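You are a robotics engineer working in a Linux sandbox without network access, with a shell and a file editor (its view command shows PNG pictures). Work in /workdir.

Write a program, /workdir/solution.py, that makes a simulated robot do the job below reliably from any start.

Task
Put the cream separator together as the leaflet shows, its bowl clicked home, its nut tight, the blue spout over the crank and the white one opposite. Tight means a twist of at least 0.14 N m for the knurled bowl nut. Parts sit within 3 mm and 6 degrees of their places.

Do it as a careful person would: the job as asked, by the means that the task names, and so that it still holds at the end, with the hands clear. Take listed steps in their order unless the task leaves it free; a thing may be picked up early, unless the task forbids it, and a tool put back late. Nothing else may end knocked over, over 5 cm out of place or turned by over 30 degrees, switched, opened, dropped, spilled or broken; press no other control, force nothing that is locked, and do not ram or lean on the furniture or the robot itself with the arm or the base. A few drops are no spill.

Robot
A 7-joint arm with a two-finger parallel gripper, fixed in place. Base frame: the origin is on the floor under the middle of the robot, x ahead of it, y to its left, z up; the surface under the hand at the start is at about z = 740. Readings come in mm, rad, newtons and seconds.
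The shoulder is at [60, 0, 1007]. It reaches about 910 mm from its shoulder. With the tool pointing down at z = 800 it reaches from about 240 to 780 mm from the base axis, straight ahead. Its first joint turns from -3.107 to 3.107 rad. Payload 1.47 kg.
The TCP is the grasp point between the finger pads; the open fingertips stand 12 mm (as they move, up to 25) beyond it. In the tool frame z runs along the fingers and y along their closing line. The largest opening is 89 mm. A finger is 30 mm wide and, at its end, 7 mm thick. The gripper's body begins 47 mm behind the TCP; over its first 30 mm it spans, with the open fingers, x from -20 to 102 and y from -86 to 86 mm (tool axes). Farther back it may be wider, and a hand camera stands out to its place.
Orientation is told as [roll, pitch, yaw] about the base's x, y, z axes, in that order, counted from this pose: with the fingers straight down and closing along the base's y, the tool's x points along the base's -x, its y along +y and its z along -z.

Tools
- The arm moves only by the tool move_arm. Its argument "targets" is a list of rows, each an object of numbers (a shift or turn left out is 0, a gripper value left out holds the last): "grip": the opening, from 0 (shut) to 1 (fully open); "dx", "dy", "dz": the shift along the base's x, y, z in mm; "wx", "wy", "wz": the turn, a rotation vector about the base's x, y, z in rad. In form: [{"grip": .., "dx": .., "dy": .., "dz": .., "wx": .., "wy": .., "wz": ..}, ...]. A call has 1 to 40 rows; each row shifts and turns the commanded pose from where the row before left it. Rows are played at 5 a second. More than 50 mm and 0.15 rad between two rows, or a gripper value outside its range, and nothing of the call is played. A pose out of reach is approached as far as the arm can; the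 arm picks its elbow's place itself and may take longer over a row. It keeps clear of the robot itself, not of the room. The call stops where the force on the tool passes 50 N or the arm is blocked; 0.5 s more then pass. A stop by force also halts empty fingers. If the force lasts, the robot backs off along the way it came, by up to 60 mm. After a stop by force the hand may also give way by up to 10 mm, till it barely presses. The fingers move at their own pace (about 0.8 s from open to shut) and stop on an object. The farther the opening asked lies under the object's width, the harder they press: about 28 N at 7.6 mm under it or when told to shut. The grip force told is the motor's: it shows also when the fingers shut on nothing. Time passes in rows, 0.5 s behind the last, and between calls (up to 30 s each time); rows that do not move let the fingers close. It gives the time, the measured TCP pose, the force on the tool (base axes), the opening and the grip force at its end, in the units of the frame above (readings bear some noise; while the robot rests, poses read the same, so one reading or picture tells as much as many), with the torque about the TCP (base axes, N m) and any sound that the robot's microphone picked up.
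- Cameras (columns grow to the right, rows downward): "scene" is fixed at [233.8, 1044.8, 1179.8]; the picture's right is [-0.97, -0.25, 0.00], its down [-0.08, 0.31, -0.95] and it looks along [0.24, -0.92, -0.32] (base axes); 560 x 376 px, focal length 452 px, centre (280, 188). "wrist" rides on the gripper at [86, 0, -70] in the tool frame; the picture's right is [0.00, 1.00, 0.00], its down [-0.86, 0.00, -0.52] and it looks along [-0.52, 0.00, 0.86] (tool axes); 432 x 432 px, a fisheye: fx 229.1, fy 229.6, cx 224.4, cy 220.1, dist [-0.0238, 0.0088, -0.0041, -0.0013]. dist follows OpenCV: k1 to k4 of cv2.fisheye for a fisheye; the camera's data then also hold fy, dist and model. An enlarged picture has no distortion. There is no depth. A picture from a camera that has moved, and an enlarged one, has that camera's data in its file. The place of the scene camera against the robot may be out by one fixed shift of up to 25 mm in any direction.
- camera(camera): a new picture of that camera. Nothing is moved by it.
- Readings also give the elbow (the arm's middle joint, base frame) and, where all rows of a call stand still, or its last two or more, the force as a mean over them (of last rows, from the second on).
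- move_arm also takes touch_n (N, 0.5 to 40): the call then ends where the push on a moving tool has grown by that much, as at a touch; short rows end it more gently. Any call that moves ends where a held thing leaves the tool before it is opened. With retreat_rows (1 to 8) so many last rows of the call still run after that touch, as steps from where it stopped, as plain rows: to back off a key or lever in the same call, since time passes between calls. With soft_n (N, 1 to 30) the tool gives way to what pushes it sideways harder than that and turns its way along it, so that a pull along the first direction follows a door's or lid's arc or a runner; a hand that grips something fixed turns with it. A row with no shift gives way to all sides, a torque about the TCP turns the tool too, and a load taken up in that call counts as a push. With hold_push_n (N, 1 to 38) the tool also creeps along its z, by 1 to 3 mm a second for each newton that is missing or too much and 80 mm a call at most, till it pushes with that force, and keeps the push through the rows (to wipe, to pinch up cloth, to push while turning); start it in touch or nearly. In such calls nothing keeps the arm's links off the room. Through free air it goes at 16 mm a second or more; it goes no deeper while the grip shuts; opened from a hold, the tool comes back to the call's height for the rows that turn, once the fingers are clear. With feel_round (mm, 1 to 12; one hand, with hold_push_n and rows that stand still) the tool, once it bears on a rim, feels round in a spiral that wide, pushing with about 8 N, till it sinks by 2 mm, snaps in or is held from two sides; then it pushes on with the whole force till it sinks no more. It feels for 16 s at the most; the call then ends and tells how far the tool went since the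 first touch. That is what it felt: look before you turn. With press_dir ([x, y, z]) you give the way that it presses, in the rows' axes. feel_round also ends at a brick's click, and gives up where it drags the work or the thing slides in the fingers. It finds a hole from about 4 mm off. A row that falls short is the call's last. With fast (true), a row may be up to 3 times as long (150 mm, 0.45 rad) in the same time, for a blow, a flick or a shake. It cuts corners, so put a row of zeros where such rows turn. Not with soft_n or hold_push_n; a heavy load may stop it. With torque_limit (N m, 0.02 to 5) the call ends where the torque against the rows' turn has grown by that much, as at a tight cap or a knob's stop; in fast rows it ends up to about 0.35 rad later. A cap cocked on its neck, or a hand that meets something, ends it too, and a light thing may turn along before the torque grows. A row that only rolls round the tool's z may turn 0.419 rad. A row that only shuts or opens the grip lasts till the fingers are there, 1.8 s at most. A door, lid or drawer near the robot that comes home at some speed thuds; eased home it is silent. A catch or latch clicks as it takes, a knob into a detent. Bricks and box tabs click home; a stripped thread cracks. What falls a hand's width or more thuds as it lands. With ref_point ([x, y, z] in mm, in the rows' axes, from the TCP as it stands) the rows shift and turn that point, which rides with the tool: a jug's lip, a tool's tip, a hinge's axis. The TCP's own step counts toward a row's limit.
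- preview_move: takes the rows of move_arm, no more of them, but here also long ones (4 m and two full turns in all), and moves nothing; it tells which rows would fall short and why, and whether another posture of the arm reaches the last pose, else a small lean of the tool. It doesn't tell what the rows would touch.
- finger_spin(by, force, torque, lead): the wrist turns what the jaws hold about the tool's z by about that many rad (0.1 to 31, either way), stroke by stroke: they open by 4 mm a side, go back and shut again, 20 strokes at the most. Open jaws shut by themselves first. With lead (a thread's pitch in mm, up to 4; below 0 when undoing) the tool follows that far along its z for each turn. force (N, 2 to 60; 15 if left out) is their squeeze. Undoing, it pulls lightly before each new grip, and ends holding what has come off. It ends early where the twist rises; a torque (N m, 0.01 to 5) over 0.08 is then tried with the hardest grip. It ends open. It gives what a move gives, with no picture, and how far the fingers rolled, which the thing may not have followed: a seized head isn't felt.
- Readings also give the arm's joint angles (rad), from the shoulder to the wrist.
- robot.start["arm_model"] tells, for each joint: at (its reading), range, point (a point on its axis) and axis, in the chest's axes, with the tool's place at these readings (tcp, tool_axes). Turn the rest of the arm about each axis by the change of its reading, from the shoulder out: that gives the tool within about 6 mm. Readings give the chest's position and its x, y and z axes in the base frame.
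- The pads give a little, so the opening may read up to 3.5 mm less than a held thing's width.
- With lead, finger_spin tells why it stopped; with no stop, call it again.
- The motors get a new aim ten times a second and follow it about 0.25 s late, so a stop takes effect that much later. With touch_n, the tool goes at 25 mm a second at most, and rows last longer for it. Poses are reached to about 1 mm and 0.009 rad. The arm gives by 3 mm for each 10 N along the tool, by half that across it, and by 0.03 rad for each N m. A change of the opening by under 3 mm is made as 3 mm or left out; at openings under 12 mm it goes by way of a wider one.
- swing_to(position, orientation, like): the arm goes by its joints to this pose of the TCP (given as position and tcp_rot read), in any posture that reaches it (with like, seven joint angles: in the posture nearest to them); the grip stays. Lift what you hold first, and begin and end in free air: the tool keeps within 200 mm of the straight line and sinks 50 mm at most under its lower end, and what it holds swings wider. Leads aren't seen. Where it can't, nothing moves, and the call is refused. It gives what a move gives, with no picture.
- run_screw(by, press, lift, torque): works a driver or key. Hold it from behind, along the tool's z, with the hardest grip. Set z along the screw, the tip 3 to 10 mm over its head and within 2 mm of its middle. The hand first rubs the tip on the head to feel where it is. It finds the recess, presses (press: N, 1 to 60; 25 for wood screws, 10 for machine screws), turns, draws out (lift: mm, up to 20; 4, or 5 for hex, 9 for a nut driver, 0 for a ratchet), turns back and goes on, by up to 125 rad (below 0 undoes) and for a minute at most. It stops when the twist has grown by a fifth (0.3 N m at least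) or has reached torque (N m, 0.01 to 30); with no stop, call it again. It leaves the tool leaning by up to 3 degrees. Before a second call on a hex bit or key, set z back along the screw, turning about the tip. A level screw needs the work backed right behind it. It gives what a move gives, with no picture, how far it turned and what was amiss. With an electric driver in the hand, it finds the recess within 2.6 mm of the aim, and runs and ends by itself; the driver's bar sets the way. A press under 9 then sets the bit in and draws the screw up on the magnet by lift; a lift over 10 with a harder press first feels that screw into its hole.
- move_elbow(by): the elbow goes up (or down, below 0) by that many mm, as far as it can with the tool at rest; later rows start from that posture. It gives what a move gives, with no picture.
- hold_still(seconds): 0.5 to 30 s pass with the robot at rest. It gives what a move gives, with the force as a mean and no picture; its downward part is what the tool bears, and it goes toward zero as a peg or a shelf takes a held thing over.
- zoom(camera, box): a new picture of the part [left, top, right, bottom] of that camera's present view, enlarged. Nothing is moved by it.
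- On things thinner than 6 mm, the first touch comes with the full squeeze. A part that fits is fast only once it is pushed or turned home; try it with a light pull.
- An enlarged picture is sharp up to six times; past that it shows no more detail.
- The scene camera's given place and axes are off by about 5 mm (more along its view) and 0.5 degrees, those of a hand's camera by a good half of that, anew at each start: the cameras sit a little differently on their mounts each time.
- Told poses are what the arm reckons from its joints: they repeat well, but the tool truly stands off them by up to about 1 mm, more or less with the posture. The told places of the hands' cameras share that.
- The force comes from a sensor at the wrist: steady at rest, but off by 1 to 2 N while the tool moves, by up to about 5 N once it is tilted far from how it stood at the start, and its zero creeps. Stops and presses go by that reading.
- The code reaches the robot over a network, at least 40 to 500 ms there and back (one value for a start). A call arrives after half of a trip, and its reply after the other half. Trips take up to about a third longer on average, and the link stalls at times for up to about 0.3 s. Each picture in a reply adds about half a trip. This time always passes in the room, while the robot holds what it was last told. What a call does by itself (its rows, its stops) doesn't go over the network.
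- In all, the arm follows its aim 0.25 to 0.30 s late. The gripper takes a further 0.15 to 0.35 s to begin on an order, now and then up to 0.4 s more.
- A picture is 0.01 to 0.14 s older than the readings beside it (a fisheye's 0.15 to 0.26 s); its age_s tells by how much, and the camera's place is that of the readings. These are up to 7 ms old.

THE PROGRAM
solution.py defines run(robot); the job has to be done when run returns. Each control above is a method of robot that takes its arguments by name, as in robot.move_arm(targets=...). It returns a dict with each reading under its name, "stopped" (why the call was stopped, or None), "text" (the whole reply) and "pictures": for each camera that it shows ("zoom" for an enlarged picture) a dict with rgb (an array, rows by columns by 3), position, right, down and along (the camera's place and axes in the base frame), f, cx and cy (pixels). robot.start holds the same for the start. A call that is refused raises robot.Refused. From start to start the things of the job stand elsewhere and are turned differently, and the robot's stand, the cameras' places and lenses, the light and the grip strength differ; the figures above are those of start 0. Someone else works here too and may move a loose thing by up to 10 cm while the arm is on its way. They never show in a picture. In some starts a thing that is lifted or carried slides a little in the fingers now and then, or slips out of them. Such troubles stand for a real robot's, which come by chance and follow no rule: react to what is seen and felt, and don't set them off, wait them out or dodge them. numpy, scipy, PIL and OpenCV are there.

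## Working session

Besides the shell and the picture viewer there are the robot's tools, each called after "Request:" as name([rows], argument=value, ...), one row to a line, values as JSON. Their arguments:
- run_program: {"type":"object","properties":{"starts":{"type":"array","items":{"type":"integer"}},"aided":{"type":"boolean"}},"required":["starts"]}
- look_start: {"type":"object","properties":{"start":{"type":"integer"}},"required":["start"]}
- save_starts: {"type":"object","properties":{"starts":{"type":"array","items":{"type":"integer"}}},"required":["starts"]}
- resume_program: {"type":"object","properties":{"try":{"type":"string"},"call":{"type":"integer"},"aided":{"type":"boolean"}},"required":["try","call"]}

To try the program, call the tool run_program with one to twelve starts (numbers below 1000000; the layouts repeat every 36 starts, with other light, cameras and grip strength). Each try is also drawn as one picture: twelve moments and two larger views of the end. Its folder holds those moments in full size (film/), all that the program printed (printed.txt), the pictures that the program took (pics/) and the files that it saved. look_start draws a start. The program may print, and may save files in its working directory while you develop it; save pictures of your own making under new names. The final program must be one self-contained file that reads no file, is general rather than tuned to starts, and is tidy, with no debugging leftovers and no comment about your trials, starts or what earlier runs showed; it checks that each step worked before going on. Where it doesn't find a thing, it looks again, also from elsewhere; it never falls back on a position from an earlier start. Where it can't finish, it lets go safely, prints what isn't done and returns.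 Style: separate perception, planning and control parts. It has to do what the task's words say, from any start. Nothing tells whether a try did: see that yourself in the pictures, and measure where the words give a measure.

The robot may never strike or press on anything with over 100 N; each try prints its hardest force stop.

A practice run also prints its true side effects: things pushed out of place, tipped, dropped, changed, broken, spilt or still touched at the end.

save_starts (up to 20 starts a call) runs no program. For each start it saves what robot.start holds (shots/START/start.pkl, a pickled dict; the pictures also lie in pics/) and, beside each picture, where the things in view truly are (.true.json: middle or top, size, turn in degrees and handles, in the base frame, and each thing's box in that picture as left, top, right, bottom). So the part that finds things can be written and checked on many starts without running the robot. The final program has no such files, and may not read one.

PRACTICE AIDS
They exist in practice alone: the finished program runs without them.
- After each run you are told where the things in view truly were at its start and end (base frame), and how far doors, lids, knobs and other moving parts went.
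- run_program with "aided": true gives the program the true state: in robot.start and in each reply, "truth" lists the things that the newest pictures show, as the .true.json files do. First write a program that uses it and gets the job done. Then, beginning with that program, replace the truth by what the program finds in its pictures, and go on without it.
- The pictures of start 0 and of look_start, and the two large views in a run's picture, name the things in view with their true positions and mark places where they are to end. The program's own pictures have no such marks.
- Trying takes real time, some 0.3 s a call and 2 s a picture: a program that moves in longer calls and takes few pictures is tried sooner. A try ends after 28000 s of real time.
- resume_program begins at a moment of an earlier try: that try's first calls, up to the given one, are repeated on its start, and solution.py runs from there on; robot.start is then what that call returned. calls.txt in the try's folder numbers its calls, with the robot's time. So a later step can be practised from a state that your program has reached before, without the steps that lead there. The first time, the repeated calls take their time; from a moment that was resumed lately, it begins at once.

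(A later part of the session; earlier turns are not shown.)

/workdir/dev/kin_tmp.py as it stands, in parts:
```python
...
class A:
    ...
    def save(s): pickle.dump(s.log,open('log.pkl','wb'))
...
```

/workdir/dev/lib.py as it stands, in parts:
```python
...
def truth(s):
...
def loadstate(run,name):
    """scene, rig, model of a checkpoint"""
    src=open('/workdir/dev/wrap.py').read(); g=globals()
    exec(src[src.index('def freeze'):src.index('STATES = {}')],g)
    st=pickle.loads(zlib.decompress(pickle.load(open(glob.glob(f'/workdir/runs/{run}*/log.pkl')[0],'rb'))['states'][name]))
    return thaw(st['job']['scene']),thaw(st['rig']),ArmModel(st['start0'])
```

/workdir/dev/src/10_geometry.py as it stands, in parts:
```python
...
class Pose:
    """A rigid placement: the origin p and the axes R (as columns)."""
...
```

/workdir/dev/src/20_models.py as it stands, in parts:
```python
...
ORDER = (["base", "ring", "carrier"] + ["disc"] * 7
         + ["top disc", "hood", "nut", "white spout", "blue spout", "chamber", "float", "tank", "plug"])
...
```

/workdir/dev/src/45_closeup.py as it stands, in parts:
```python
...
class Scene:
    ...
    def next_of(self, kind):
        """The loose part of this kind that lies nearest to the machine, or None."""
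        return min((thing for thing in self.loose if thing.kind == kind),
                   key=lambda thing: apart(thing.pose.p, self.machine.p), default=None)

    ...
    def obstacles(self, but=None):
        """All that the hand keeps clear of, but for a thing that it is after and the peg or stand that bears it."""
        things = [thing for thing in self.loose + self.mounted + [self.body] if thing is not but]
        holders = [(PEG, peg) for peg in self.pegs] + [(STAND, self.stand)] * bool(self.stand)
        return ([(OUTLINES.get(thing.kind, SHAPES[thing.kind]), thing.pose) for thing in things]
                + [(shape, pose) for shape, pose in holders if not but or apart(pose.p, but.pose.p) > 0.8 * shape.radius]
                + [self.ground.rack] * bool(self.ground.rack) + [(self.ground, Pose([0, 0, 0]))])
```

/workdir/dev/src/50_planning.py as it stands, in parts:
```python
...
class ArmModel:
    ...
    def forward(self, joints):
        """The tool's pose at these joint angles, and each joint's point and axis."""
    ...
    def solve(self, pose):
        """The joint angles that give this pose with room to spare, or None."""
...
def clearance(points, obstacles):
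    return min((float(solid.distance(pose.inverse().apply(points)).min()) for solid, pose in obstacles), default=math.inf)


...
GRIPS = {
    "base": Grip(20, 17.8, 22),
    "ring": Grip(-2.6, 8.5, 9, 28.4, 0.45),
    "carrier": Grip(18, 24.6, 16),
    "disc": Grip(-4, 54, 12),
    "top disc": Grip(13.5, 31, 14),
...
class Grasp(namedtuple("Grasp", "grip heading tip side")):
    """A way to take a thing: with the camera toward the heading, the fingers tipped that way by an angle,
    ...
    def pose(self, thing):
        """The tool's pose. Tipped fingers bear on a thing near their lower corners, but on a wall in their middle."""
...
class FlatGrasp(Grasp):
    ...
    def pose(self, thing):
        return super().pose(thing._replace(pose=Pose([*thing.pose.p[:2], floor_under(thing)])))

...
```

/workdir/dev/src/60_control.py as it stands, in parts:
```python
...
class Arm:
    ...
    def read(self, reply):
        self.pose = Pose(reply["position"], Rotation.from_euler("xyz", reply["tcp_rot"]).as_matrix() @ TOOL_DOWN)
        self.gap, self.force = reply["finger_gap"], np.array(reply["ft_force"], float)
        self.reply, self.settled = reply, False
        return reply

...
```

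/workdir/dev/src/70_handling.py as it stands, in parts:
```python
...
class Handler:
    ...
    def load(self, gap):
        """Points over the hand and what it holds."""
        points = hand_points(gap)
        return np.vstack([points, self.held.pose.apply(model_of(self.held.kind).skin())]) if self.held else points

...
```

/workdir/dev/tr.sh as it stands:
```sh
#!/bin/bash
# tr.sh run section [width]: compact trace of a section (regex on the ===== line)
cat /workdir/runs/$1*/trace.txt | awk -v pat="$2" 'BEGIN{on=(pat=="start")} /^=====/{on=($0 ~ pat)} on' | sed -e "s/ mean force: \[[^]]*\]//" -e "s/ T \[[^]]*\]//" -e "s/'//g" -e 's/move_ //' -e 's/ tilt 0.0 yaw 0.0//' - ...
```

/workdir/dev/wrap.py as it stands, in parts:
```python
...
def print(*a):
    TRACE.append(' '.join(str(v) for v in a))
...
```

```bash
cd /workdir; dev/tr.sh 052_start0 '1 ring' 230 | head -90
```

```text
===== 1 ring
GRASP ring heading 0.14 (out 0.64) tip 0.00 side 0
 #69 swing {} t161 [381.5, 242.7, 995.3] F [-0.1, 0.3, 0.1] gap 32.9 0.0 
 #70 {d: [0.0, 0.0, 0.0], g: 84.0} t163 [381.6, 241.9, 995.1] F [0.0, 0.1, -0.2] gap 84.0 0.1
 #71 {d: [0.0, 0.0, -166.5]} t165 [382.1, 242.3, 828.8] F [0.1, 0.5, -0.1] gap 84.0 0.1 
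p23 SEE ring [381.86 241.37 752.  ] moved [-0.14 -0.63  0.  ] share 0.96
RIB 48
GRASP ring heading 6.34 (out 0.64) tip 0.00 side 0
 #73 {d: [0.0, 0.0, 166.5]} t169 [382.0, 241.7, 994.6] F [-0.1, 0.2, 0.3] gap 84.0 0.1 
 #74 swing {} t170 [382.2, 241.9, 995.0] F [-0.3, 0.0, -0.2] gap 84.0 0.1 
 #75 {d: [0.0, 0.0, -166.5]} t172 [382.0, 241.3, 828.3] F [0.3, 0.0, -0.5] gap 84.0 0.0 
p24 SEE ring [382.04 241.38 752.  ] moved [0.18 0.01 0.  ] share 0.97
 #77 {d: [0.2, 0.0, -43.0]} t174 [381.8, 241.6, 785.4] F [-0.1, -0.1, -0.3] gap 84.0 0.1 
 #78 {touch_n: 4, d: [0.0, 0.0, -18.0]} t176 [381.8, 241.7, 767.4] F [-0.1, 0.2, 0.0] gap 84.0 0.1 
p25 SEE ring [381.78 241.36 752.  ] moved [-0.27 -0.02  0.  ] share 0.94
 #80 {d: [0.0, 0.0, 0.0], g: 66.0} t180 [381.8, 241.8, 767.7] F [-0.2, 0.2, -0.1] gap 69.9 11.0
 #81 {d: [-0.1, 2.4, 3.5]} t181 [382.4, 243.2, 770.6] F [-0.2, 0.1, -0.4] gap 69.7 9.9 
 #82 {d: [-0.8, 15.5, 0.0]} t183 [380.6, 259.8, 771.1] F [0.0, -0.3, -0.4] gap 69.2 8.9 
 #83 {d: [0.0, 0.0, 0.0], g: 80.0} t184 [380.7, 259.5, 771.0] F [0.1, -0.2, -0.3] gap 80.0 0.0
 #84 {d: [0.0, 0.0, 40.0]} t186 [381.2, 259.7, 811.3] F [-0.2, -0.3, -0.1] gap 80.0 0.0 
p26 TIPPED [381.4  255.79 750.29] tilt 16.9 yaw 0.5 moved [-0.38 14.43 -1.71] share 0.98
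GRASP ring heading 0.10 (out 0.67) tip 0.00 side -1
 #86 {d: [0.0, 0.0, 191.9]} t190 [381.0, 259.0, 1002.7] F [0.1, -0.2, -0.9] gap 80.0 0.0 
 #87 swing {} t191 [384.7, 214.8, 1003.9] F [-0.7, -0.2, 0.3] gap 80.0 0.2 
 #88 {d: [0.0, 0.0, 0.0], g: 17.5} t194 [384.8, 215.1, 1003.7] F [-0.2, 0.0, 0.1] gap 17.7 0.0
 #89 {d: [0.0, 0.0, -163.1]} t196 [385.6, 214.7, 840.8] F [0.4, -0.2, 0.5] gap 17.7 0.0 
p27 SEE ring [381.38 255.86 750.57] tilt 16.9 yaw 0.4 moved [-0.02  0.07  0.29] share 0.99
 #91 {d: [-0.6, 6.7, -42.2]} t198 [384.9, 222.1, 798.6] F [0.0, 0.1, 0.1] gap 17.7 0.1 
 #92 {touch_n: 4, d: [-0.3, 2.7, -17.4]} t200 [384.6, 224.4, 781.9] F [0.1, -0.8, 2.3] gap 17.9 0.3 
p28 SEE ring [381.8  255.92 750.45] tilt 16.6 yaw 0.5 moved [ 0.42  0.06 -0.12] share 0.98
 #94 {d: [0.0, 0.0, 0.0], g: 0.0} t203 [384.3, 224.2, 781.4] F [-0.8, -0.7, 1.9] gap 8.7 27.8
 #95 {touch_n: 15, d: [0.0, 0.0, 25.0]} t205 [384.6, 224.5, 805.9] F [0.0, 0.0, -0.2] gap 8.7 27.8 
 #96 {d: [0.0, 0.0, 35.0]} t206 [384.3, 223.9, 841.2] F [0.2, 0.0, 0.2] gap 8.7 27.4 
p29 ! SLID ring d [-0.79 -1.67 -0.89] w [ 4.21  0.29 -0.13] share 0.97 world [381.46 257.05 810.88] tilt 12.4 yaw 0.5
 #98 {d: [0.0, 0.0, 177.3]} t209 [384.1, 224.0, 851.6] F [-0.5, -0.3, -0.1] gap 0.0 23.2 heard: thud | the held thing left the tool; the commanded pose is now the measured one
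! LOST ring [384.1 224.  851.6] [set_on, lay_ring, bring_over, travel, check_hold] call 98
 #99 {d: [0.0, 0.0, 149.3]} t211 [384.2, 224.1, 1000.8] F [-0.1, 0.1, -0.3] gap 0.0 22.5 
 #100 swing {} t212 [418.5, 198.5, 1059.6] F [-0.2, 0.0, -0.2] gap 0.0 22.7 
 #101 {d: [0.0, 0.0, 0.0], g: 88.8} t215 [418.6, 198.7, 1059.6] F [-0.1, -0.1, 0.0] gap 88.8 0.0
p30  #103 swing {} t218 [372.2, 264.8, 1059.8] F [-0.2, -0.1, -0.1] gap 88.8 0.1 
p31 SURVEY {ring: 1} -> ring [389 216   0] t0 0.49
GRASP ring heading 0.58 (out 0.58) tip 0.00 side 1
 #105 swing {} t222 [372.6, 241.5, 993.3] F [0.1, -0.1, 0.0] gap 88.8 0.0 
 #106 {d: [0.0, 0.0, 0.0], g: 17.5} t224 [372.7, 241.4, 993.2] F [0.0, 0.0, -0.2] gap 17.2 0.1
 #107 {d: [0.0, 0.0, -170.3]} t226 [372.4, 241.5, 822.9] F [0.2, 0.2, 0.3] gap 17.2 0.1 
p32 SEE ring [390.31 217.23 749.59] tilt 16.2 yaw -0.3 moved [1.31 1.23 9.59] share 0.96
GRASP ring heading 0.29 (out 0.58) tip 0.00 side 1
 #109 {d: [0.0, 0.0, 183.2]} t230 [371.9, 241.9, 1005.6] F [-0.1, 0.0, 0.0] gap 17.2 0.0 
 #110 swing {} t232 [378.0, 257.7, 1008.5] F [-0.1, 0.0, -0.3] gap 17.2 0.0 
 #111 {d: [0.0, 0.0, -169.1]} t234 [378.3, 257.6, 839.6] F [-0.2, -0.3, -0.5] gap 17.2 0.0 
p33 SEE ring [390.31 217.19 749.94] tilt 16.2 yaw -0.3 moved [ 0.   -0.04  0.35] share 0.97
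 #113 {d: [2.0, -6.9, -42.0]} t236 [379.7, 250.5, 797.6] F [0.0, -0.2, -0.3] gap 17.2 0.2 
 #114 {touch_n: 4, d: [0.8, -2.8, -17.4]} t238 [380.9, 248.4, 782.3] F [-0.1, -0.3, 0.4] gap 16.8 0.0 TOUCH
p34 SEE ring [390.22 216.96 749.36] tilt 15.9 yaw -0.3 moved [-0.09 -0.23 -0.59] share 0.97
 #116 {d: [-2.8, 9.3, 57.2]} t241 [377.3, 257.8, 839.3] F [0.3, -0.1, -0.4] gap 17.2 0.0 
! LOST ring [390.31 217.19 749.94] [set_on, pick_up, reach_round] call 116
 #117 {d: [0.0, 0.0, 162.0]} t243 [377.7, 257.9, 1001.9] F [-0.2, 0.0, -0.3] gap 17.2 0.1 
 #118 swing {} t245 [423.5, 190.0, 1060.1] F [-0.1, -0.1, -0.1] gap 17.2 0.0 
 #119 {d: [0.0, 0.0, 0.0], g: 88.8} t247 [423.1, 190.2, 1060.5] F [-0.2, 0.0, -0.2] gap 88.8 0.1
p35  #121 swing {} t250 [378.4, 259.0, 1060.4] F [-0.3, 0.0, -0.1] gap 88.8 0.0 
p36 SURVEY {} -> 
GRASP ring heading 0.29 (out 0.58) tip 0.00 side 1
 #123 swing {} t253 [378.2, 258.2, 1001.6] F [0.1, -0.1, -0.3] gap 88.8 0.1 
 #124 {d: [0.0, 0.0, 0.0], g: 17.5} t256 [377.9, 258.2, 1001.7] F [0.1, 0.1, -0.3] gap 17.7 0.0
 #125 {d: [0.0, 0.0, -162.9]} t257 [378.0, 258.2, 838.9] F [0.3, 0.4, -0.7] gap 17.7 0.1 
p37 SEE ring [390.33 217.3  749.82] tilt 16.2 yaw -0.3 moved [0.11 0.34 0.46] share 0.97
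 #127 {d: [2.3, -6.9, -41.8]} t260 [380.1, 251.5, 797.1] F [0.2, 0.1, -0.2] gap 17.7 0.1 
 #128 {touch_n: 4, d: [0.8, -2.8, -17.4]} t262 [380.8, 248.8, 782.4] F [-0.1, -0.4, 0.5] gap 17.7 0.1 TOUCH
p38 SEE ring [390.05 216.87 749.62] tilt 16.0 yaw -0.3 moved [-0.28 -0.44 -0.19] share 0.96
 #130 {d: [-2.8, 9.2, 57.0]} t264 [377.7, 257.6, 839.4] F [0.1, 0.1, -0.3] gap 17.7 0.1 
! LOST ring [390.33 217.3  749.82] [set_on, pick_up, reach_round] call 130
 #131 {d: [0.0, 0.0, 162.0]} t266 [377.6, 257.7, 1001.0] F [-0.4, -0.1, -0.7] gap 17.7 0.1 
 #132 swing {} t268 [423.0, 190.1, 1060.5] F [-0.1, 0.0, -0.1] gap 17.7 0.1 
 #133 {d: [0.0, 0.0, 0.0], g: 88.8} t270 [423.1, 190.2, 1060.6] F [0.1, 0.1, -0.1] gap 88.3 0.0
p39  #135 swing {} t274 [378.4, 257.7, 1059.4] F [0.0, 0.0, 0.0] gap 88.3 0.0 
p40 SURVEY {} -> 
GRASP ring heading 0.29 (out 0.58) tip 0.00 side 1
 #137 swing {} t278 [378.1, 257.6, 1002.0] F [0.0, 0.1, -0.2] gap 88.3 0.0 
 #138 {d: [0.0, 0.0, 0.0], g: 17.5} t280 [378.2, 257.6, 1002.0] F [0.1, 0.0, -0.3] gap 17.2 0.1
 #139 {d: [0.0, 0.0, -162.7]} t282 [377.9, 257.3, 839.7] F [-0.1, 0.0, -0.2] gap 17.2 0.1 
p41 SEE ring [390.42 217.14 749.97] tilt 16.2 yaw -0.3 moved [0.38 0.27 0.35] share 0.97
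 #141 {d: [2.5, -6.9, -41.9]} t285 [380.1, 250.6, 798.1] F [0.2, 0.1, 0.2] gap 17.2 0.1 
 #142 {touch_n: 4, d: [0.8, -2.8, -17.4]} t287 [381.1, 247.6, 782.4] F [0.2, 0.0, 0.4] gap 17.2 0.1 TOUCH
p42 SEE ring [390.31 217.08 749.58] tilt 16.0 yaw -0.3 moved [-0.11 -0.06 -0.39] share 0.96
 #144 {d: [-2.8, 9.3, 57.3]} t290 [378.6, 257.8, 839.7] F [-0.2, 0.0, -0.3] gap 17.2 0.0 
! LOST ring [390.42 217.14 749.97] [set_on, pick_up, reach_round] call 144
 #145 {d: [0.0, 0.0, 161.9]} t292 [377.9, 257.1, 1001.2] F [0.3, 0.2, -0.4] gap 17.2 0.0 
 #146 swing {} t294 [423.2, 189.4, 1060.4] F [0.2, 0.0, -0.2] gap 17.2 0.0 
 #147 {d: [0.0, 0.0, 0.0], g: 88.8} t296 [422.9, 189.7, 1060.3] F [0.1, 0.0, -0.1] gap 88.8 0.0
p43  #149 swing {} t298 [378.1, 258.4, 1059.8] F [-0.3, 0.3, -0.1] gap 88.8 0.0 
```

```bash
cd /workdir; grep -c "leant" runs/*/trace.txt | grep -v ":0"; grep -h -o "the [a-z ]* leant[^|]*" runs/*/trace.txt | sed 's/[0-9]* N//' | sort | uniq -c; cat runs/*/trace.txt | grep "^ #" | grep -v picture | sed -e 's/.*gap [0-9.-]* [0-9.-]*//' -e 's/[0-9.-]\+/N/g' | tr '|' '\n' | sed 's/^ *//;s/ *$//' | sort | uniq -c | sort -rn | cut -c1-220 | head -40; ls runs/052_start3/film
```

```text
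runs/052_start3/trace.txt:24
      1 the forearm leant on something, up to 
     23 the forearm leant on something, up to  
   7254 
   2013 mean force: [N, N, N]
    327 stopped in row N: TOUCH
    155 stops so far: N, the hardest at N N
    138 stops so far: N
    138 hardest press of base, trunk or arm so far: N N
     51 strokes: N
     51 fingers rolled: N
     31 stopped in row N: the held thing left the tool; the commanded pose is now the measured one
     24 the forearm leant on something, up to N N
     22 heard: snap
     17 stopped: the twist at the wrist rose to the torque asked for
     16 heard: thud
      9 stopped in row N: the arm was blocked (forearm on something outside); the commanded pose is now the measured one
      3 stopped in row N: the force on the tool passed its limit at N N (the readings are from after the stop); the commanded pose is now the measured one
      2 out of reach, approached as far as the arm can: row N (row N: the arm is stretched; short by N mm and N rad)
      1 stopped in row N: the torque grew by the amount asked; the commanded pose is now the measured one
00_0s.png
01_46s.png
02_105s.png
03_151s.png
04_216s.png
05_304s.png
06_422s.png
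07_583s.png
08_884s.png
09_1033s.png
10_1211s.png
11_1368s.png
```

View /workdir/runs/052_start3/film.png

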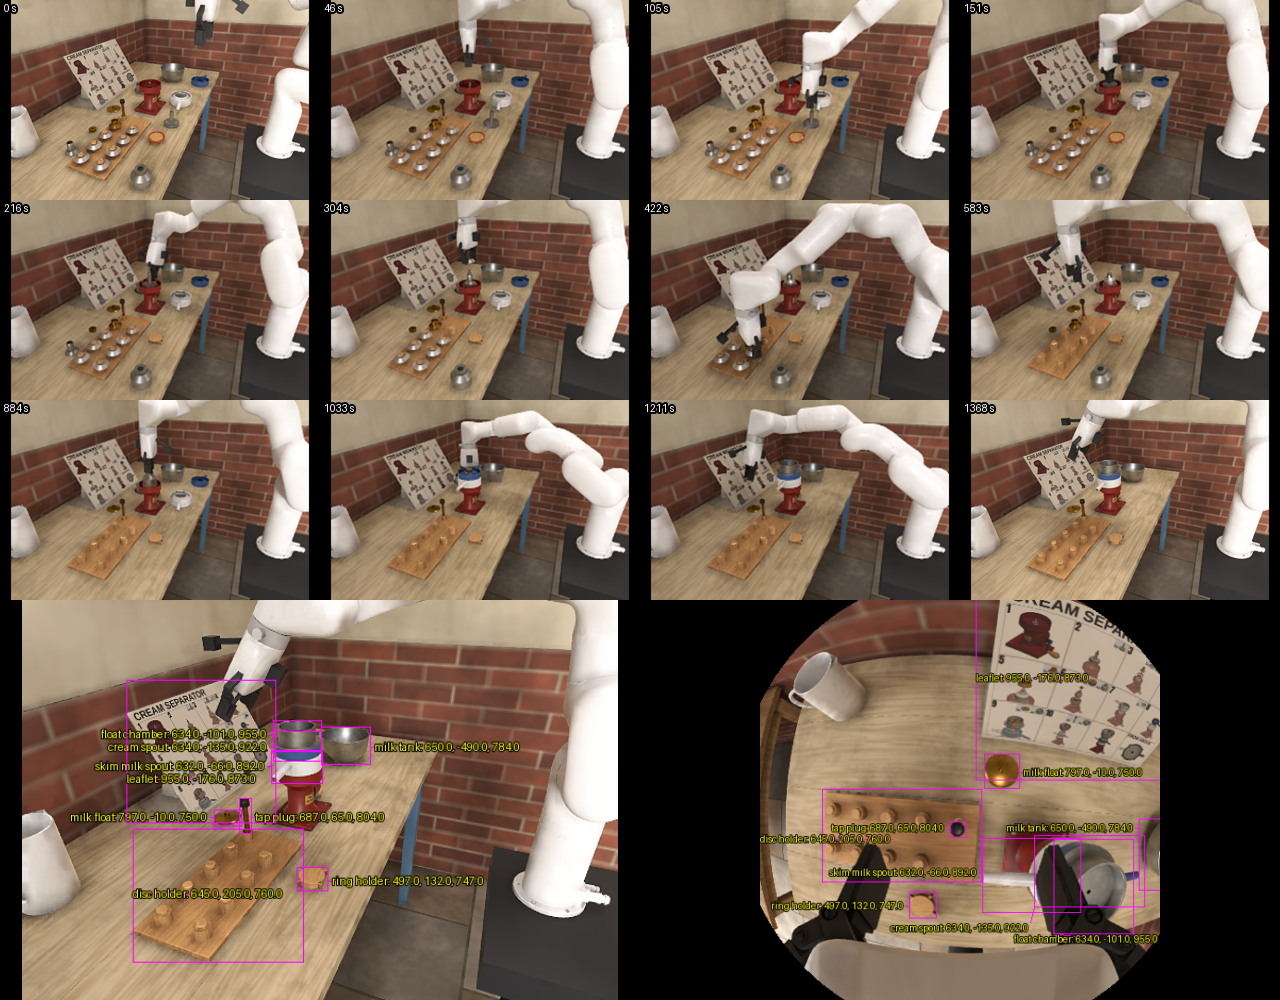

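```bash
cd /workdir; cat dev/lib.py | head -70; cat dev/t_plan.py; python3 - <<'E'
import pickle,numpy as np
np.set_printoptions(precision=2,suppress=True,linewidth=200)
s=pickle.load(open('shots/3/start.pkl','rb'))
m=s['arm_model']
for k in m: print(k, np.array(m[k]))
E
python3 - <<'E'
from PIL import Image
ims=[Image.open(f'/workdir/runs/052_start3/film/{n}') for n in ('09_1033s.png','10_1211s.png','06_422s.png','02_105s.png')]
print(ims[0].size)
w,h=ims[0].size
M=Image.new('RGB',(2*w,2*h))
for i,im in enumerate(ims): M.paste(im,((i%2)*w,(i//2)*h))
M.save('/tmp/m.png')
E
```

```text
import glob,pickle,json,time
for _f in sorted(glob.glob('/workdir/dev/src/[0-8]*.py')): exec(compile(open(_f).read(),_f,'exec'))
from PIL import Image
np.set_printoptions(precision=2,suppress=True,linewidth=200)
def tile(ims,out='/tmp/m.png',cols=4,sc=1):
    ims=[cv2.resize(i,None,fx=sc,fy=sc,interpolation=cv2.INTER_AREA) for i in ims] if sc!=1 else ims
    H=max(i.shape[0] for i in ims);W=max(i.shape[1] for i in ims)
    M=np.zeros((H*((len(ims)+cols-1)//cols),W*cols,3),np.uint8)
    for k,i in enumerate(ims): M[k//cols*H:k//cols*H+i.shape[0],k%cols*W:k%cols*W+i.shape[1]]=i
    Image.fromarray(M).save(out)
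def draw(pic,items,text=''):
    im=pic.rgb.copy()
    for k,(shape,pose) in enumerate(items):
        P,T=edge_model(shape,pose,pic,2.5)
        for (u,v) in pic.project(P[pic.shows(P)]): cv2.circle(im,(int(u*16),int(v*16)),12,[(0,255,0),(255,0,255),(0,255,255)][k%3],-1,cv2.LINE_AA,4)
    cv2.putText(im,text,(4,16),cv2.FONT_HERSHEY_SIMPLEX,0.5,(255,255,0),1,cv2.LINE_AA)
    return im
def loadlog(run,tag=None):
    log=pickle.load(open(f'/workdir/runs/{run}/log.pkl','rb')); rig=Rig()
    pics=[Picture(l['pic'],rig,Pose(l['p'],l['R']),l['gap']) for l in log]
    for p,l in zip(pics,log): p.place(); p.tag=l['tag']
    return rig,pics
def truth(s):
    T={}
    for f in glob.glob(f'/workdir/shots/{s%36}/pics/*.true.json'):
        for t in json.load(open(f))['things']: T[(t['name'],tuple(t['centre']))]=t
    nm={'bowl ring':'ring','disc carrier':'carrier','separator disc':'disc','bowl hood':'hood','skim milk spout':'white spout','cream spout':'blue spout','float chamber':'chamber','milk float':'float','milk tank':'tank'}
    out=[]
    for t in T.values():
        c=np.array(t['centre']); n=nm.get(t['name'],t['name'])
        if 'spout' in n: c=c+34.5*level(math.radians(t['yaw']))*(1 if n[0]=='w' else -1)
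        out.append((n,c,t))
    return out

def loadrun(run,prior=None):
    D=pickle.load(open(glob.glob(f'/workdir/runs/{run}*/log.pkl')[0],'rb')); rig=Rig(); pics=[]
    for l in D['log']:
        R=l['told'][1]
        d=dict(rgb=cv2.imdecode(l['jpg'],1),f=l['f'],cx=l['centre'][0]+.5,cy=l['centre'][1]+.5,position=l['told'][0],right=R[:,0],down=R[:,1],along=R[:,2])
        p=Picture(d,rig,Pose(*l['tool']),l['gap']); p.tag=l['tag']; p.n=l['n']; p.items=l.get('items',[]); pics.append(p)
    r=D['rig'][2]; rig.seat=Pose(*r['seat'][1:]); rig.woods=[v[1] for v in r['woods'][1]]; rig.offset=r['offset'][1]
    for p in pics: p.place()
    return rig,pics
import zlib
def loadstate(run,name):
    """scene, rig, model of a checkpoint"""
    src=open('/workdir/dev/wrap.py').read(); g=globals()
    exec(src[src.index('def freeze'):src.index('STATES = {}')],g)
    st=pickle.loads(zlib.decompress(pickle.load(open(glob.glob(f'/workdir/runs/{run}*/log.pkl')[0],'rb'))['states'][name]))
    return thaw(st['job']['scene']),thaw(st['rig']),ArmModel(st['start0'])
exec(open('/workdir/dev/lib.py').read())
import sys
for run in sys.argv[1:]:
    st=int(run.split('start')[1]); start=pickle.load(open(f'/workdir/shots/{st}/start.pkl','rb')); model=ArmModel(start)
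    rig,pics=loadlog(run); rig.offset=np.mean([p.offset for p in pics],0)
    for p in pics: p.place(); learn_wood(p)
    body=survey(pics,Ground(pics),Counter(['body']))[0]; scene=Scene(body,pics); o=[]
    aim=view_pose(model,OVERVIEW[2])
    for kind in ORDER:
        th=scene.next_of(kind); seat=scene.seat(kind)
        if th is None: o.append(kind+' MISSING'); scene.mounted.append(Thing(kind,seat)); continue
        obs=scene.obstacles(but=th); out=model.outward(th.pose.p)
        if kind=='ring': g=plan_grasp(model,th,grasps_round(RING_SPAN,out,[0]),obs)
        else: g=plan_grasp(model,th,grasps_for(model,th),obs,lambda g,held:mounted_pose(model,held,seat))
        if g is None: o.append('%s NO GRASP r%.0f'%(kind,apart(th.pose.p,model.shoulder)))
        else:
            pose=g.pose(th); room=clearance(np.vstack([pose.apply(hand_points(g.opening))+way_out(pose,th.pose)*r for r in (0,25,55)]),obs)
            r1=plan_route(model,aim,g.hover(th),hand_points(g.opening),scene.top()+35,scene.obstacles())
            scene.forget(th); held=th._replace(pose=pose.inverse()@th.pose); tgt=mounted_pose(model,held,seat) or seat
            load=np.vstack([hand_points(g.grip.width),held.pose.apply(model_of(kind).skin())])
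            goal=Pose([*tgt.p[:2],scene.top()+15],tgt.R)@held.pose.inverse()
            lift=model.reaches(pose.shifted(UP*60))
            r2=plan_route(model,pose.shifted(UP*60),goal,load,scene.top()+35,scene.obstacles())
            at=tgt@held.pose.inverse(); room2=clearance(at.apply(hand_points(g.grip.width+0.7*g.grip.spare)),scene.obstacles())
            if g.tip or room<6 or not r1 or not r2 or not lift or room2<0: o.append('%s r%.0f tip%.2f room %.0f/%.0f%s'%(kind,apart(th.pose.p,model.shoulder),g.tip,room,room2,'' if r1 and r2 and lift else ' ROUTE %s %s %s'%(bool(r1),bool(r2),lift)))
            aim=goal
        scene.forget(th); scene.mounted.append(Thing(kind,seat))
    print(run,'body r%.0f'%apart(body.pose.p,model.shoulder),'; '.join(o),flush=True)
at [ 1.14 -0.62 -0.46  1.97 -0.26  1.74 -2.43]
range [[-3.05  3.05]
 [-2.02  2.06]
 [-3.05  3.05]
 [-0.05  3.16]
 [-3.05  3.05]
 [-1.66  3.11]
 [-3.05  3.05]]
point [[  60.     0.     0. ]
 [  60.     0.     0. ]
 [ -11.7 -155.2  238. ]
 [  25.4 -130.1  265.5]
 [ 284.4   67.1  397.3]
 [ 284.4   67.1  397.3]
 [ 341.9  116.8  300.3]]
axis [[ 0.    0.    1.  ]
 [-0.91  0.42  0.  ]
 [-0.24 -0.53  0.81]
 [-0.66  0.7   0.26]
 [ 0.75  0.64  0.17]
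 [-0.65  0.76  0.  ]
 [ 0.    0.   -1.  ]]
slides [False False False False False False False]
tcp [341.9 116.9 150.5]
tool_axes [[-1.  0. -0.]
 [ 0.  1.  0.]
 [ 0.  0. -1.]]
(640, 400)
```

View /tmp/m.png

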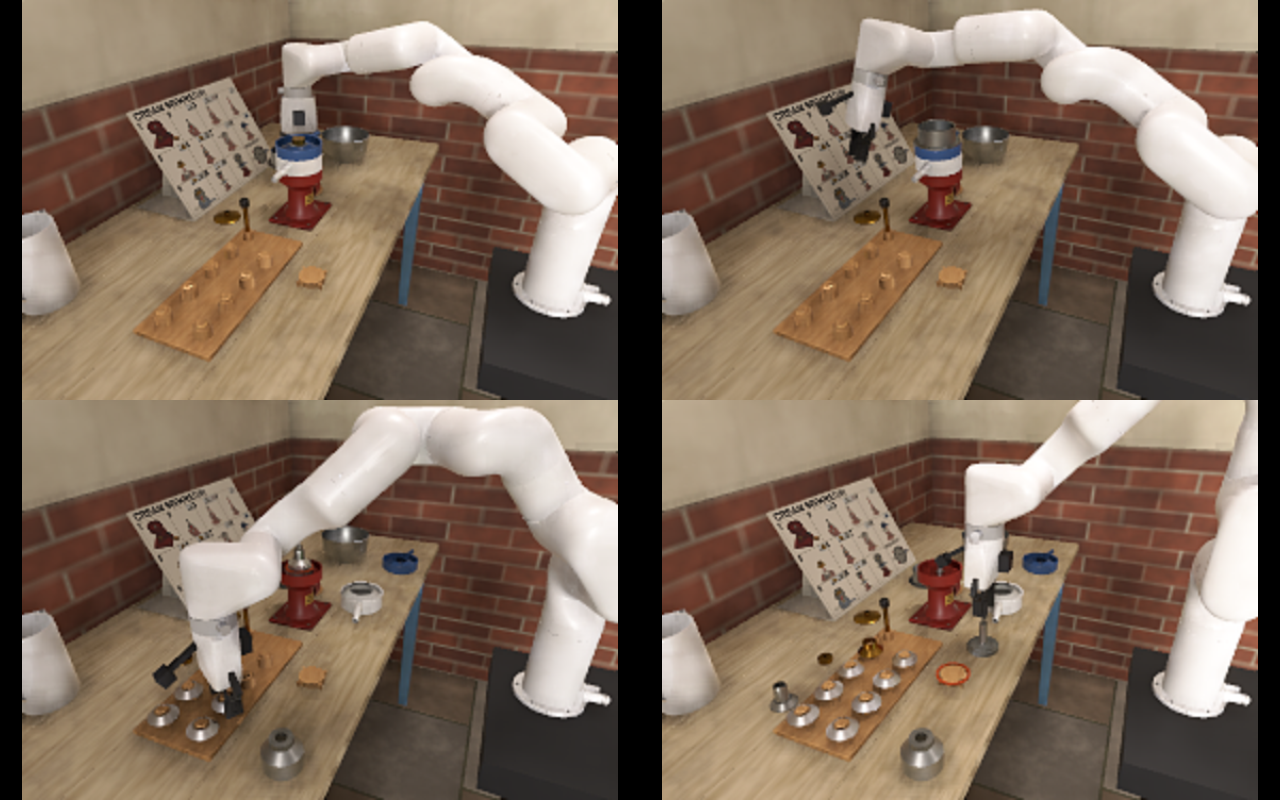

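```bash
cd /workdir; cat > /tmp/a.py <<'E'
exec(open('/workdir/dev/lib.py').read())
scene,rig,model=loadstate('052_start3','15')
th=scene.next_of('float')
g=Grasp(GRIPS['float'],0.99,0.3,0)
R=g.pose(th).R
obs=[o for o in scene.obstacles(but=th) if not isinstance(o[0],Ground)]
for p in ([794.9,-12.8,845.3],[793.3,-11.1,838.1],[795.8,-11.7,803.8],[807,-14.8,808.4]):
    q=model.solve(Pose(p,R)); _,P,A=model.forward(q)
    d=[round(clearance(np.array([P[5]-s*A[4]]),obs)) for s in range(0,350,25)]
    print(p,q,'wrist',P[5],'J7',P[6],d,[round(clearance(np.array([P[5]+s*A[5]]),obs)) for s in (-60,-30,0,30,60)],A[5])
E
python3 /tmp/a.py; grep -n "^ #519\|^ #517" runs/052_start3/trace.txt | cut -c1-300; ls runs/052_start3; sed -n 519p runs/052_start3/calls.txt
```

```text
[794.9, -12.8, 845.3] [-0.09  1.01  0.    0.92  0.3   1.09 -1.2 ] wrist [ 681.23  -56.69 1073.04] J7 [770.52 -49.83 988.39] [97, 103, 112, 121, 131, 144, 159, 176, 194, 214, 235, 256, 278, 301] [77, 86, 97, 113, 133] [0.19 0.94 0.28]
[793.3, -11.1, 838.1] [-0.09  1.    0.    0.95  0.3   1.07 -1.21] wrist [ 679.7   -54.64 1065.94] J7 [768.92 -48.13 981.19] [90, 97, 106, 115, 126, 140, 156, 173, 192, 213, 234, 255, 278, 300] [70, 79, 90, 107, 128] [0.19 0.94 0.28]
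[795.8, -11.7, 803.8] [-0.09  1.06  0.    0.94  0.31  1.02 -1.23] wrist [ 682.45  -54.03 1031.99] J7 [771.41 -48.73 946.89] [59, 65, 74, 85, 97, 112, 129, 148, 169, 190, 212, 235, 258, 281] [36, 45, 59, 80, 104] [0.21 0.94 0.28]
[807, -14.8, 808.4] [-0.09  1.14  0.    0.79  0.3   1.09 -1.2 ] wrist [ 693.22  -58.56 1036.15] J7 [782.5  -51.82 951.48] [65, 68, 75, 84, 93, 106, 121, 138, 157, 178, 200, 222, 245, 268] [42, 51, 65, 85, 108] [0.19 0.94 0.28]
695: #517 move_ {'d': [0.0, 0.0, -98.8]} t1064 [794.9, -12.8, 845.3] F [-0.1, -1.1, 0.9] T [0.15, 0.01, 0.01] gap 28.8 0.0 
698: #519 move_ {'d': [0.4, 0.6, -43.0]} t1066 [795.8, -11.7, 803.8] F [0.2, -1.0, 0.1] T [0.15, 0.05, 0.02] gap 28.8 0.0 the forearm leant on something, up to 9 N
calls.txt
film
film.png
log.pkl
pics
printed.txt
solution.py
trace.txt
519 1066.0 s move_arm
```

```bash
cd /workdir; cat > /tmp/a.py <<'E'
exec(open('/workdir/dev/lib.py').read())
for s in range(20):
    T=truth(s); d={n:c for n,c,t in T}
    print(s, ' '.join('%s(%.0f,%.0f)'%(n[:7],d[n][0],d[n][1]) for n in ('float','chamber','tank','white spout','blue spout','hood','carrier','ring','top disc','leaflet') if n in d))
E
python3 /tmp/a.py; grep -h "CALIBRATED" runs/04[01]*/trace.txt runs/052*/trace.txt
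```

```text
0 float(378,12) chamber(663,-139) tank(714,-445) white s(473,-199) blue sp(459,-472) hood(363,513) carrier(695,445) ring(382,241) top dis(565,236)
1 float(771,209) chamber(533,-286) tank(627,-521) white s(355,-203) blue sp(376,-498) hood(395,425) carrier(453,99) ring(406,219) top dis(587,175)
2 float(715,37) chamber(661,-197) tank(690,-409) white s(486,-162) blue sp(465,-423) hood(408,376) carrier(492,16) ring(431,266) top dis(664,212)
3 float(797,-10) chamber(750,-261) tank(650,-490) white s(501,-202) blue sp(463,-482) hood(457,337) carrier(766,314) ring(497,127) top dis(687,135)
4 float(765,125) chamber(699,-44) tank(752,-518) white s(435,-40) blue sp(579,-304) hood(424,313) carrier(764,251) ring(430,210) top dis(631,164)
5 float(851,298) chamber(676,4) tank(659,-427) white s(412,-171) blue sp(347,-364) hood(403,453) carrier(587,193) ring(430,257) top dis(649,326)
6 float(718,-52) chamber(683,-262) tank(662,-496) white s(429,-219) blue sp(412,-444) hood(493,507) carrier(502,47) ring(423,259) top dis(615,168)
7 float(689,244) chamber(487,-176) tank(791,-336) white s(399,103) blue sp(524,-416) hood(410,525) carrier(671,393) ring(368,366) top dis(587,335)
8 float(728,289) chamber(628,-162) tank(554,-404) white s(453,-153) blue sp(372,-392) hood(387,574) carrier(362,27) ring(346,328) top dis(579,252)
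9 float(724,367) chamber(595,-125) tank(689,-372) white s(427,-144) blue sp(414,-422) hood(335,484) carrier(706,464) ring(363,318) top dis(572,319)
10 float(820,128) chamber(776,-110) tank(760,-526) white s(639,-265) blue sp(570,-462) hood(473,427) carrier(531,-7) ring(474,202) top dis(692,218)
11 float(770,-75) chamber(661,-284) tank(678,-477) white s(464,-161) blue sp(465,-362) hood(480,299) carrier(797,250) ring(444,185) top dis(687,129)
12 float(733,15) chamber(720,-179) tank(785,-490) white s(549,-252) blue sp(573,-564) hood(426,420) carrier(772,236) ring(394,124) top dis(638,191)
13 float(745,197) chamber(614,-326) tank(624,-535) white s(404,-253) blue sp(356,-477) hood(316,344) carrier(565,-123) ring(324,192) top dis(563,192)
14 float(724,66) chamber(712,-157) tank(699,-376) white s(435,-186) blue sp(514,-460) hood(403,511) carrier(510,-49) ring(432,305) top dis(637,277)
15 float(823,255) chamber(761,-171) tank(790,-474) white s(516,-258) blue sp(491,-457) hood(529,446) carrier(456,306) ring(450,207) top dis(710,147)
16 float(748,35) chamber(717,-174) tank(709,-434) white s(507,-186) blue sp(439,-441) hood(425,612) carrier(365,415) ring(422,234) top dis(615,261)
17 float(746,133) chamber(665,-205) tank(707,-522) white s(442,-216) blue sp(464,-505) hood(439,515) carrier(724,367) ring(388,207) top dis(637,185)
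18 float(681,60) chamber(533,-240) tank(573,-454) white s(320,-271) blue sp(392,-443) hood(437,501) carrier(314,-143) ring(338,170) top dis(534,186)
19 float(728,44) chamber(709,-117) tank(693,-378) white s(484,-253) blue sp(437,-421) hood(441,433) carrier(718,230) ring(432,254) top dis(637,235)
CALIBRATED [579.96 -50.21 740.  ] 0.90 [ 0.31 -1.54  1.43] [-2.79  0.12 -0.06]
CALIBRATED [530.37  48.89 740.  ] 0.55 [-0.78  1.26 -0.02] [13.39  0.11  0.43]
CALIBRATED [530.5  49.1 740. ] 0.54 [-0.49  1.45 -0.13] [13.41 -1.31 -0.82]
CALIBRATED [580.39 -49.93 740.  ] 0.89 [ 1.12 -2.86 -4.49] [ 2.01 -0.03 -0.65]
CALIBRATED [529.88 -50.08 740.  ] 0.93 [-1.37  1.27  0.29] [ 6.43 -3.17 -1.47]
CALIBRATED [530.67  48.97 740.  ] 0.89 [-0.61 -0.25 -8.75] [ 3.42 -1.17 -0.74]
CALIBRATED [529.76 101.09 740.  ] 0.92 [-1.77  1.58  1.  ] [-1.76 -2.   -0.68]
CALIBRATED [529.84  49.89 740.  ] 0.92 [-0.12 -2.44  2.49] [1.67 1.93 1.14]
CALIBRATED [530.12 100.35 740.  ] 0.93 [-0.51  0.72  2.73] [ 3.91 -3.06 -1.84]
CALIBRATED [530.14   0.71 740.  ] 0.93 [ 0.69 -1.78 -0.48] [ 0.47 -2.87 -2.08]
CALIBRATED [630.62 -49.59 740.  ] 0.93 [-1.24 -0.81  4.88] [5.22 4.04 2.24]
CALIBRATED [630.09 -99.91 740.  ] 0.93 [-0.2  -0.29  7.98] [7.47 0.39 0.52]
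CALIBRATED [580.28  -0.19 740.  ] 0.92 [-1.42  2.69  4.37] [ 0.37 -0.71  0.2 ]
CALIBRATED [ 629.88 -100.23  740.  ] 0.90 [ 3.15 -2.1   0.89] [ 4.57  1.05 -0.19]
CALIBRATED [530.04 100.22 740.  ] 0.93 [-0.46  0.76  2.66] [ 4.08 -3.08 -1.61]
```

```bash
cd /workdir; cat > /tmp/a.py <<'E'
exec(open('/workdir/dev/lib.py').read())
import re
for run in ['040_start4','040_start6','041_start1','041_start5','041_start7','041_start8','050_start2','052_start2','052_start3','052_start9','052_start10','052_start11']:
    D=pickle.load(open(f'/workdir/runs/{run}/log.pkl','rb')); out=[]
    for k,kind in enumerate(ORDER):
        if k<11 or str(k-1) not in D['states']: continue
        scene,rig,model=loadstate(run,str(k-1))
        obs=[o for o in scene.obstacles() if not isinstance(o[0],Ground)]
        best=(999,)
        for l in D['log']:
            if l['tag']!=kind: continue
            q=model.solve(Pose(*l['tool']))
            if q is None: continue
            _,P,A=model.forward(q)
            d=clearance(P[5]-np.outer(np.arange(0,350,25),A[4]),obs)
            best=min(best,(round(d),[round(clearance(np.array([P[5]+s*A[5]]),obs)) for s in (-50,50)],np.round(P[5]-scene.machine.p).tolist()))
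        if best[0]<130: out.append((kind,best))
    print(run,out)
E
python3 /tmp/a.py
```

```text
040_start4 [('chamber', (104, [105, 112], [84.0, 11.0, 299.0])), ('float', (123, [99, 149], [78.0, 157.0, 270.0])), ('plug', (74, [49, 116], [-22.0, 132.0, 367.0]))]
040_start6 [('float', (46, [52, 59], [62.0, 3.0, 282.0])), ('plug', (80, [51, 123], [-40.0, 135.0, 368.0]))]
041_start1 [('plug', (80, [51, 123], [-16.0, 140.0, 368.0]))]
041_start5 [('chamber', (104, [119, 97], [43.0, -72.0, 299.0])), ('float', (86, [110, 84], [122.0, 175.0, 199.0])), ('plug', (109, [86, 154], [52.0, 177.0, 368.0]))]
041_start7 [('float', (97, [93, 139], [88.0, 116.0, 282.0])), ('plug', (73, [50, 112], [-11.0, 131.0, 368.0]))]
041_start8 [('plug', (76, [61, 109], [7.0, 125.0, 378.0]))]
050_start2 [('chamber', (114, [129, 108], [20.0, -139.0, 299.0])), ('float', (50, [49, 72], [59.0, 34.0, 283.0])), ('plug', (68, [50, 107], [0.0, 125.0, 368.0]))]
052_start2 [('float', (52, [50, 73], [61.0, 33.0, 284.0])), ('plug', (68, [49, 107], [0.0, 125.0, 368.0]))]
052_start3 [('chamber', (114, [131, 112], [14.0, -148.0, 299.0])), ('float', (59, [39, 96], [53.0, 45.0, 292.0]))]
052_start9 [('chamber', (122, [150, 111], [-1.0, -175.0, 298.0])), ('float', (128, [129, 151], [66.0, 196.0, 253.0])), ('plug', (67, [49, 106], [-40.0, 116.0, 368.0]))]
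052_start10 [('chamber', (103, [115, 97], [41.0, -70.0, 299.0])), ('float', (103, [75, 124], [45.0, 154.0, 253.0])), ('plug', (107, [63, 155], [-44.0, 173.0, 357.0]))]
052_start11 [('float', (53, [48, 79], [65.0, 33.0, 283.0])), ('plug', (129, [99, 172], [39.0, 191.0, 381.0]))]
```

```bash
cd /workdir; dev/tr.sh 052_start3 '12 nut' 200 | head -32; dev/tr.sh 052_start10 '12 nut' 200 | head -32
```

```text
===== 12 nut
GRASP nut heading 0.25 (out 0.25) tip 0.15 side 0
 #382 swing {} t668 [661.6, 150.6, 1000.0] F [0.3, -0.6, 0.5] gap 79.4 0.1 
 #383 {d: [0.0, 0.0, 0.0], g: 45.4} t670 [661.6, 150.4, 999.8] F [-0.1, -0.6, 0.4] gap 45.1 0.1
 #384 {d: [115.7, 29.0, -81.8]} t672 [776.9, 179.5, 918.1] F [0.1, -1.1, 0.4] gap 45.1 0.1 
 #385 {d: [0.0, 0.0, -81.8]} t674 [777.4, 179.6, 836.3] F [-0.1, -0.8, 0.0] gap 45.1 0.0 
p104 SEE nut [774.89 179.79 740.  ] moved [-0.11  0.79  0.  ] share 0.56
 #387 {d: [-0.1, 0.8, -43.0]} t676 [777.4, 180.3, 793.3] F [0.1, -0.4, 0.5] gap 45.1 0.1 
 #388 {touch_n: 4, d: [0.0, 0.0, -23.0]} t679 [776.6, 179.8, 770.0] F [0.1, -0.6, 0.5] gap 45.1 0.1 
p105 SEE nut [787.31 174.1  748.87] tilt 21.2 yaw -1.3 moved [12.43 -5.69  8.87] share 0.26
 #390 {d: [0.0, 0.0, 66.0]} t681 [776.4, 179.8, 834.9] F [0.0, -0.5, 0.1] gap 45.1 0.1 
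! LOST nut [774.89 179.79 740.  ] [set_on, pick_up, reach_round, see] call 390
 #391 {d: [0.0, 0.0, 80.1]} t683 [777.1, 179.9, 916.4] F [0.0, -0.3, 0.8] gap 45.1 0.0 
 #392 {d: [-115.7, -29.1, 80.1]} t685 [661.3, 151.4, 995.5] F [0.2, -0.6, 0.2] gap 45.1 0.0 
 #393 swing {} t687 [674.2, 90.4, 1059.1] F [0.0, -0.9, 1.4] gap 45.1 0.0 
 #394 {d: [0.0, 0.0, 0.0], g: 88.8} t689 [673.4, 90.0, 1060.6] F [-0.1, -0.8, 1.5] gap 89.0 0.3
 #395 {d: [9.9, 1.5, 0.0]} t690 [682.7, 91.9, 1060.7] F [-0.2, -0.7, 1.0] gap 89.0 0.1 
p106  #397 {d: [-9.9, -1.5, 0.0]} t692 [673.7, 90.7, 1060.3] F [-0.2, -0.7, 0.7] gap 89.0 0.1 
 #398 swing {} t694 [643.3, 211.7, 1059.9] F [0.1, -0.9, 1.1] gap 89.0 0.1 
 #399 {d: [9.4, 3.4, 0.0]} t695 [652.4, 214.3, 1060.3] F [0.0, -0.9, 1.2] gap 89.0 0.0 
p107 SURVEY {nut: 1, plug: 1} -> nut [814 131   0] t0 0.58; plug [673  49  12] t12 0.29
GRASP nut heading 0.17 (out 0.17) tip 0.30 side 0
 #401 {d: [-9.4, -3.4, 0.0]} t706 [643.5, 210.7, 1059.8] F [0.1, -1.1, 1.2] gap 89.0 0.1 
 #402 swing {} t709 [670.4, 107.3, 997.8] F [-0.2, -0.4, 0.6] gap 89.0 0.0 
 #403 {d: [0.0, 0.0, 0.0], g: 45.4} t711 [670.9, 106.2, 997.9] F [-0.1, -0.5, 0.6] gap 44.8 0.1
 #404 {d: [141.6, 24.6, -20.1]} t714 [813.0, 131.1, 978.7] F [0.0, -0.7, 0.7] gap 44.8 0.1 
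 #405 {d: [0.0, 0.0, -140.4]} t716 [812.6, 130.9, 837.5] F [-0.2, -0.7, 0.7] gap 44.8 0.1 
p108 SEE nut [813.44 131.24 740.  ] moved [-0.56  0.24  0.  ] share 0.54
 #407 {d: [-0.6, 0.2, -43.0]} t718 [811.8, 131.0, 794.1] F [-0.4, -0.5, 0.9] gap 44.8 0.0 
 #408 {touch_n: 4, d: [0.0, 0.0, -23.0]} t720 [812.3, 131.2, 771.6] F [-0.2, -0.7, 0.8] gap 44.8 0.2 
p109 SEE nut [813.14 131.18 740.  ] moved [-0.3  -0.07  0.  ] share 0.51
 #410 {d: [0.0, 0.0, 0.0], g: 0.0} t723 [812.3, 131.1, 771.7] F [0.2, -0.7, 0.8] gap 31.7 27.8
===== 12 nut
GRASP nut heading 0.24 (out 0.24) tip 0.00 side 0
 #417 swing {} t748 [500.5, 105.0, 997.3] F [0.3, -0.6, -0.4] gap 78.7 0.1 
 #418 {d: [0.0, 0.0, 0.0], g: 45.4} t751 [500.1, 106.0, 997.5] F [0.3, -0.2, -0.6] gap 45.6 0.1
 #419 {d: [0.0, 0.0, -163.0]} t753 [500.2, 106.2, 833.7] F [0.0, -0.3, -0.3] gap 45.6 0.0 
p116 SEE nut [499.23 106.4  740.  ] moved [-0.77  0.4   0.  ] share 0.58
 #421 {d: [-0.8, 0.4, -43.0]} t756 [499.0, 106.0, 791.2] F [0.3, -0.4, -0.2] gap 45.6 0.0 
 #422 {touch_n: 4, d: [0.0, 0.0, -23.0]} t758 [499.6, 106.5, 768.2] F [0.4, -0.4, -0.3] gap 45.6 0.1 
p117 SEE nut [499.01 106.38 740.  ] moved [-0.22 -0.02  0.  ] share 0.00
 #424 {d: [0.0, 0.0, 66.0]} t760 [498.6, 106.4, 833.4] F [-0.2, -0.2, -0.7] gap 45.6 0.0 
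! LOST nut [499.23 106.4  740.  ] [set_on, pick_up, reach_round, see] call 424
 #425 {d: [0.0, 0.0, 159.2]} t762 [498.8, 106.9, 992.3] F [0.4, -0.2, -1.0] gap 45.6 0.0 
 #426 swing {} t763 [466.3, 56.0, 1059.5] F [0.5, 0.2, 0.4] gap 45.6 0.1 
 #427 {d: [0.0, 0.0, 0.0], g: 88.8} t765 [466.5, 55.8, 1059.7] F [0.8, -0.1, 0.0] gap 88.8 0.0
p118  #429 swing {} t768 [447.1, 136.7, 1059.6] F [1.0, -0.1, 0.1] gap 88.8 0.1 
p119 SURVEY {nut: 1} -> nut [429  36   0] t0 0.48
GRASP nut heading 0.10 (out 0.10) tip 0.00 side 0
 #431 swing {} t772 [428.4, 35.8, 992.7] F [-0.1, 0.0, 0.0] gap 88.8 0.1 
 #432 {d: [0.0, 0.0, 0.0], g: 45.4} t774 [428.9, 35.9, 992.8] F [-0.2, -0.2, 0.0] gap 45.1 0.0
 #433 {d: [0.0, 0.0, -159.2]} t776 [429.5, 36.2, 834.8] F [0.1, 0.0, 0.0] gap 45.1 0.1 
p120 SEE nut [428.12  35.86 740.  ] moved [-0.88 -0.14  0.  ] share 0.58
 #435 {d: [-0.9, -0.1, -43.0]} t778 [427.8, 35.8, 791.0] F [-0.1, -0.2, -0.3] gap 45.1 0.0 
 #436 {touch_n: 4, d: [0.0, 0.0, -23.0]} t780 [428.5, 36.1, 767.7] F [0.0, -0.1, -0.3] gap 45.1 0.0 
p121 SEE nut [427.58  36.02 740.  ] moved [-0.53  0.16  0.  ] share 0.62
 #438 {d: [0.0, 0.0, 0.0], g: 0.0} t783 [428.5, 36.2, 767.9] F [0.0, -0.1, 0.2] gap 31.2 28.5
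 #439 {touch_n: 15, d: [0.0, 0.0, 25.0]} t785 [428.6, 35.1, 793.5] F [0.1, -0.3, -1.3] gap 31.2 28.6 
 #440 {d: [0.0, 0.0, 35.0]} t786 [427.1, 35.8, 826.9] F [-0.1, -0.2, -1.4] gap 31.2 27.8 
p122 HELD nut d [-0.03 -0.28 -0.39] w [ 0.06 -0.11  0.  ] share 0.60 world [427.81  35.65 800.27] tilt 0.1 yaw 0.1
 #442 {d: [0.0, 0.0, 180.6]} t789 [428.2, 35.6, 1009.0] F [-0.4, -0.8, -0.7] gap 31.2 27.6 
 #443 swing {} t792 [631.6, -50.0, 1008.6] F [0.0, -0.3, -1.3] gap 31.2 27.5 
 #444 {d: [0.0, 0.0, -20.0]} t793 [632.1, -50.2, 989.5] F [-0.4, 0.5, -0.6] gap 31.2 28.0 
 #445 {touch_n: 3, d: [0.0, 0.0, -8.2]} t794 [631.4, -49.3, 980.3] F [-0.3, -0.1, -1.1] gap 31.2 28.0 
```

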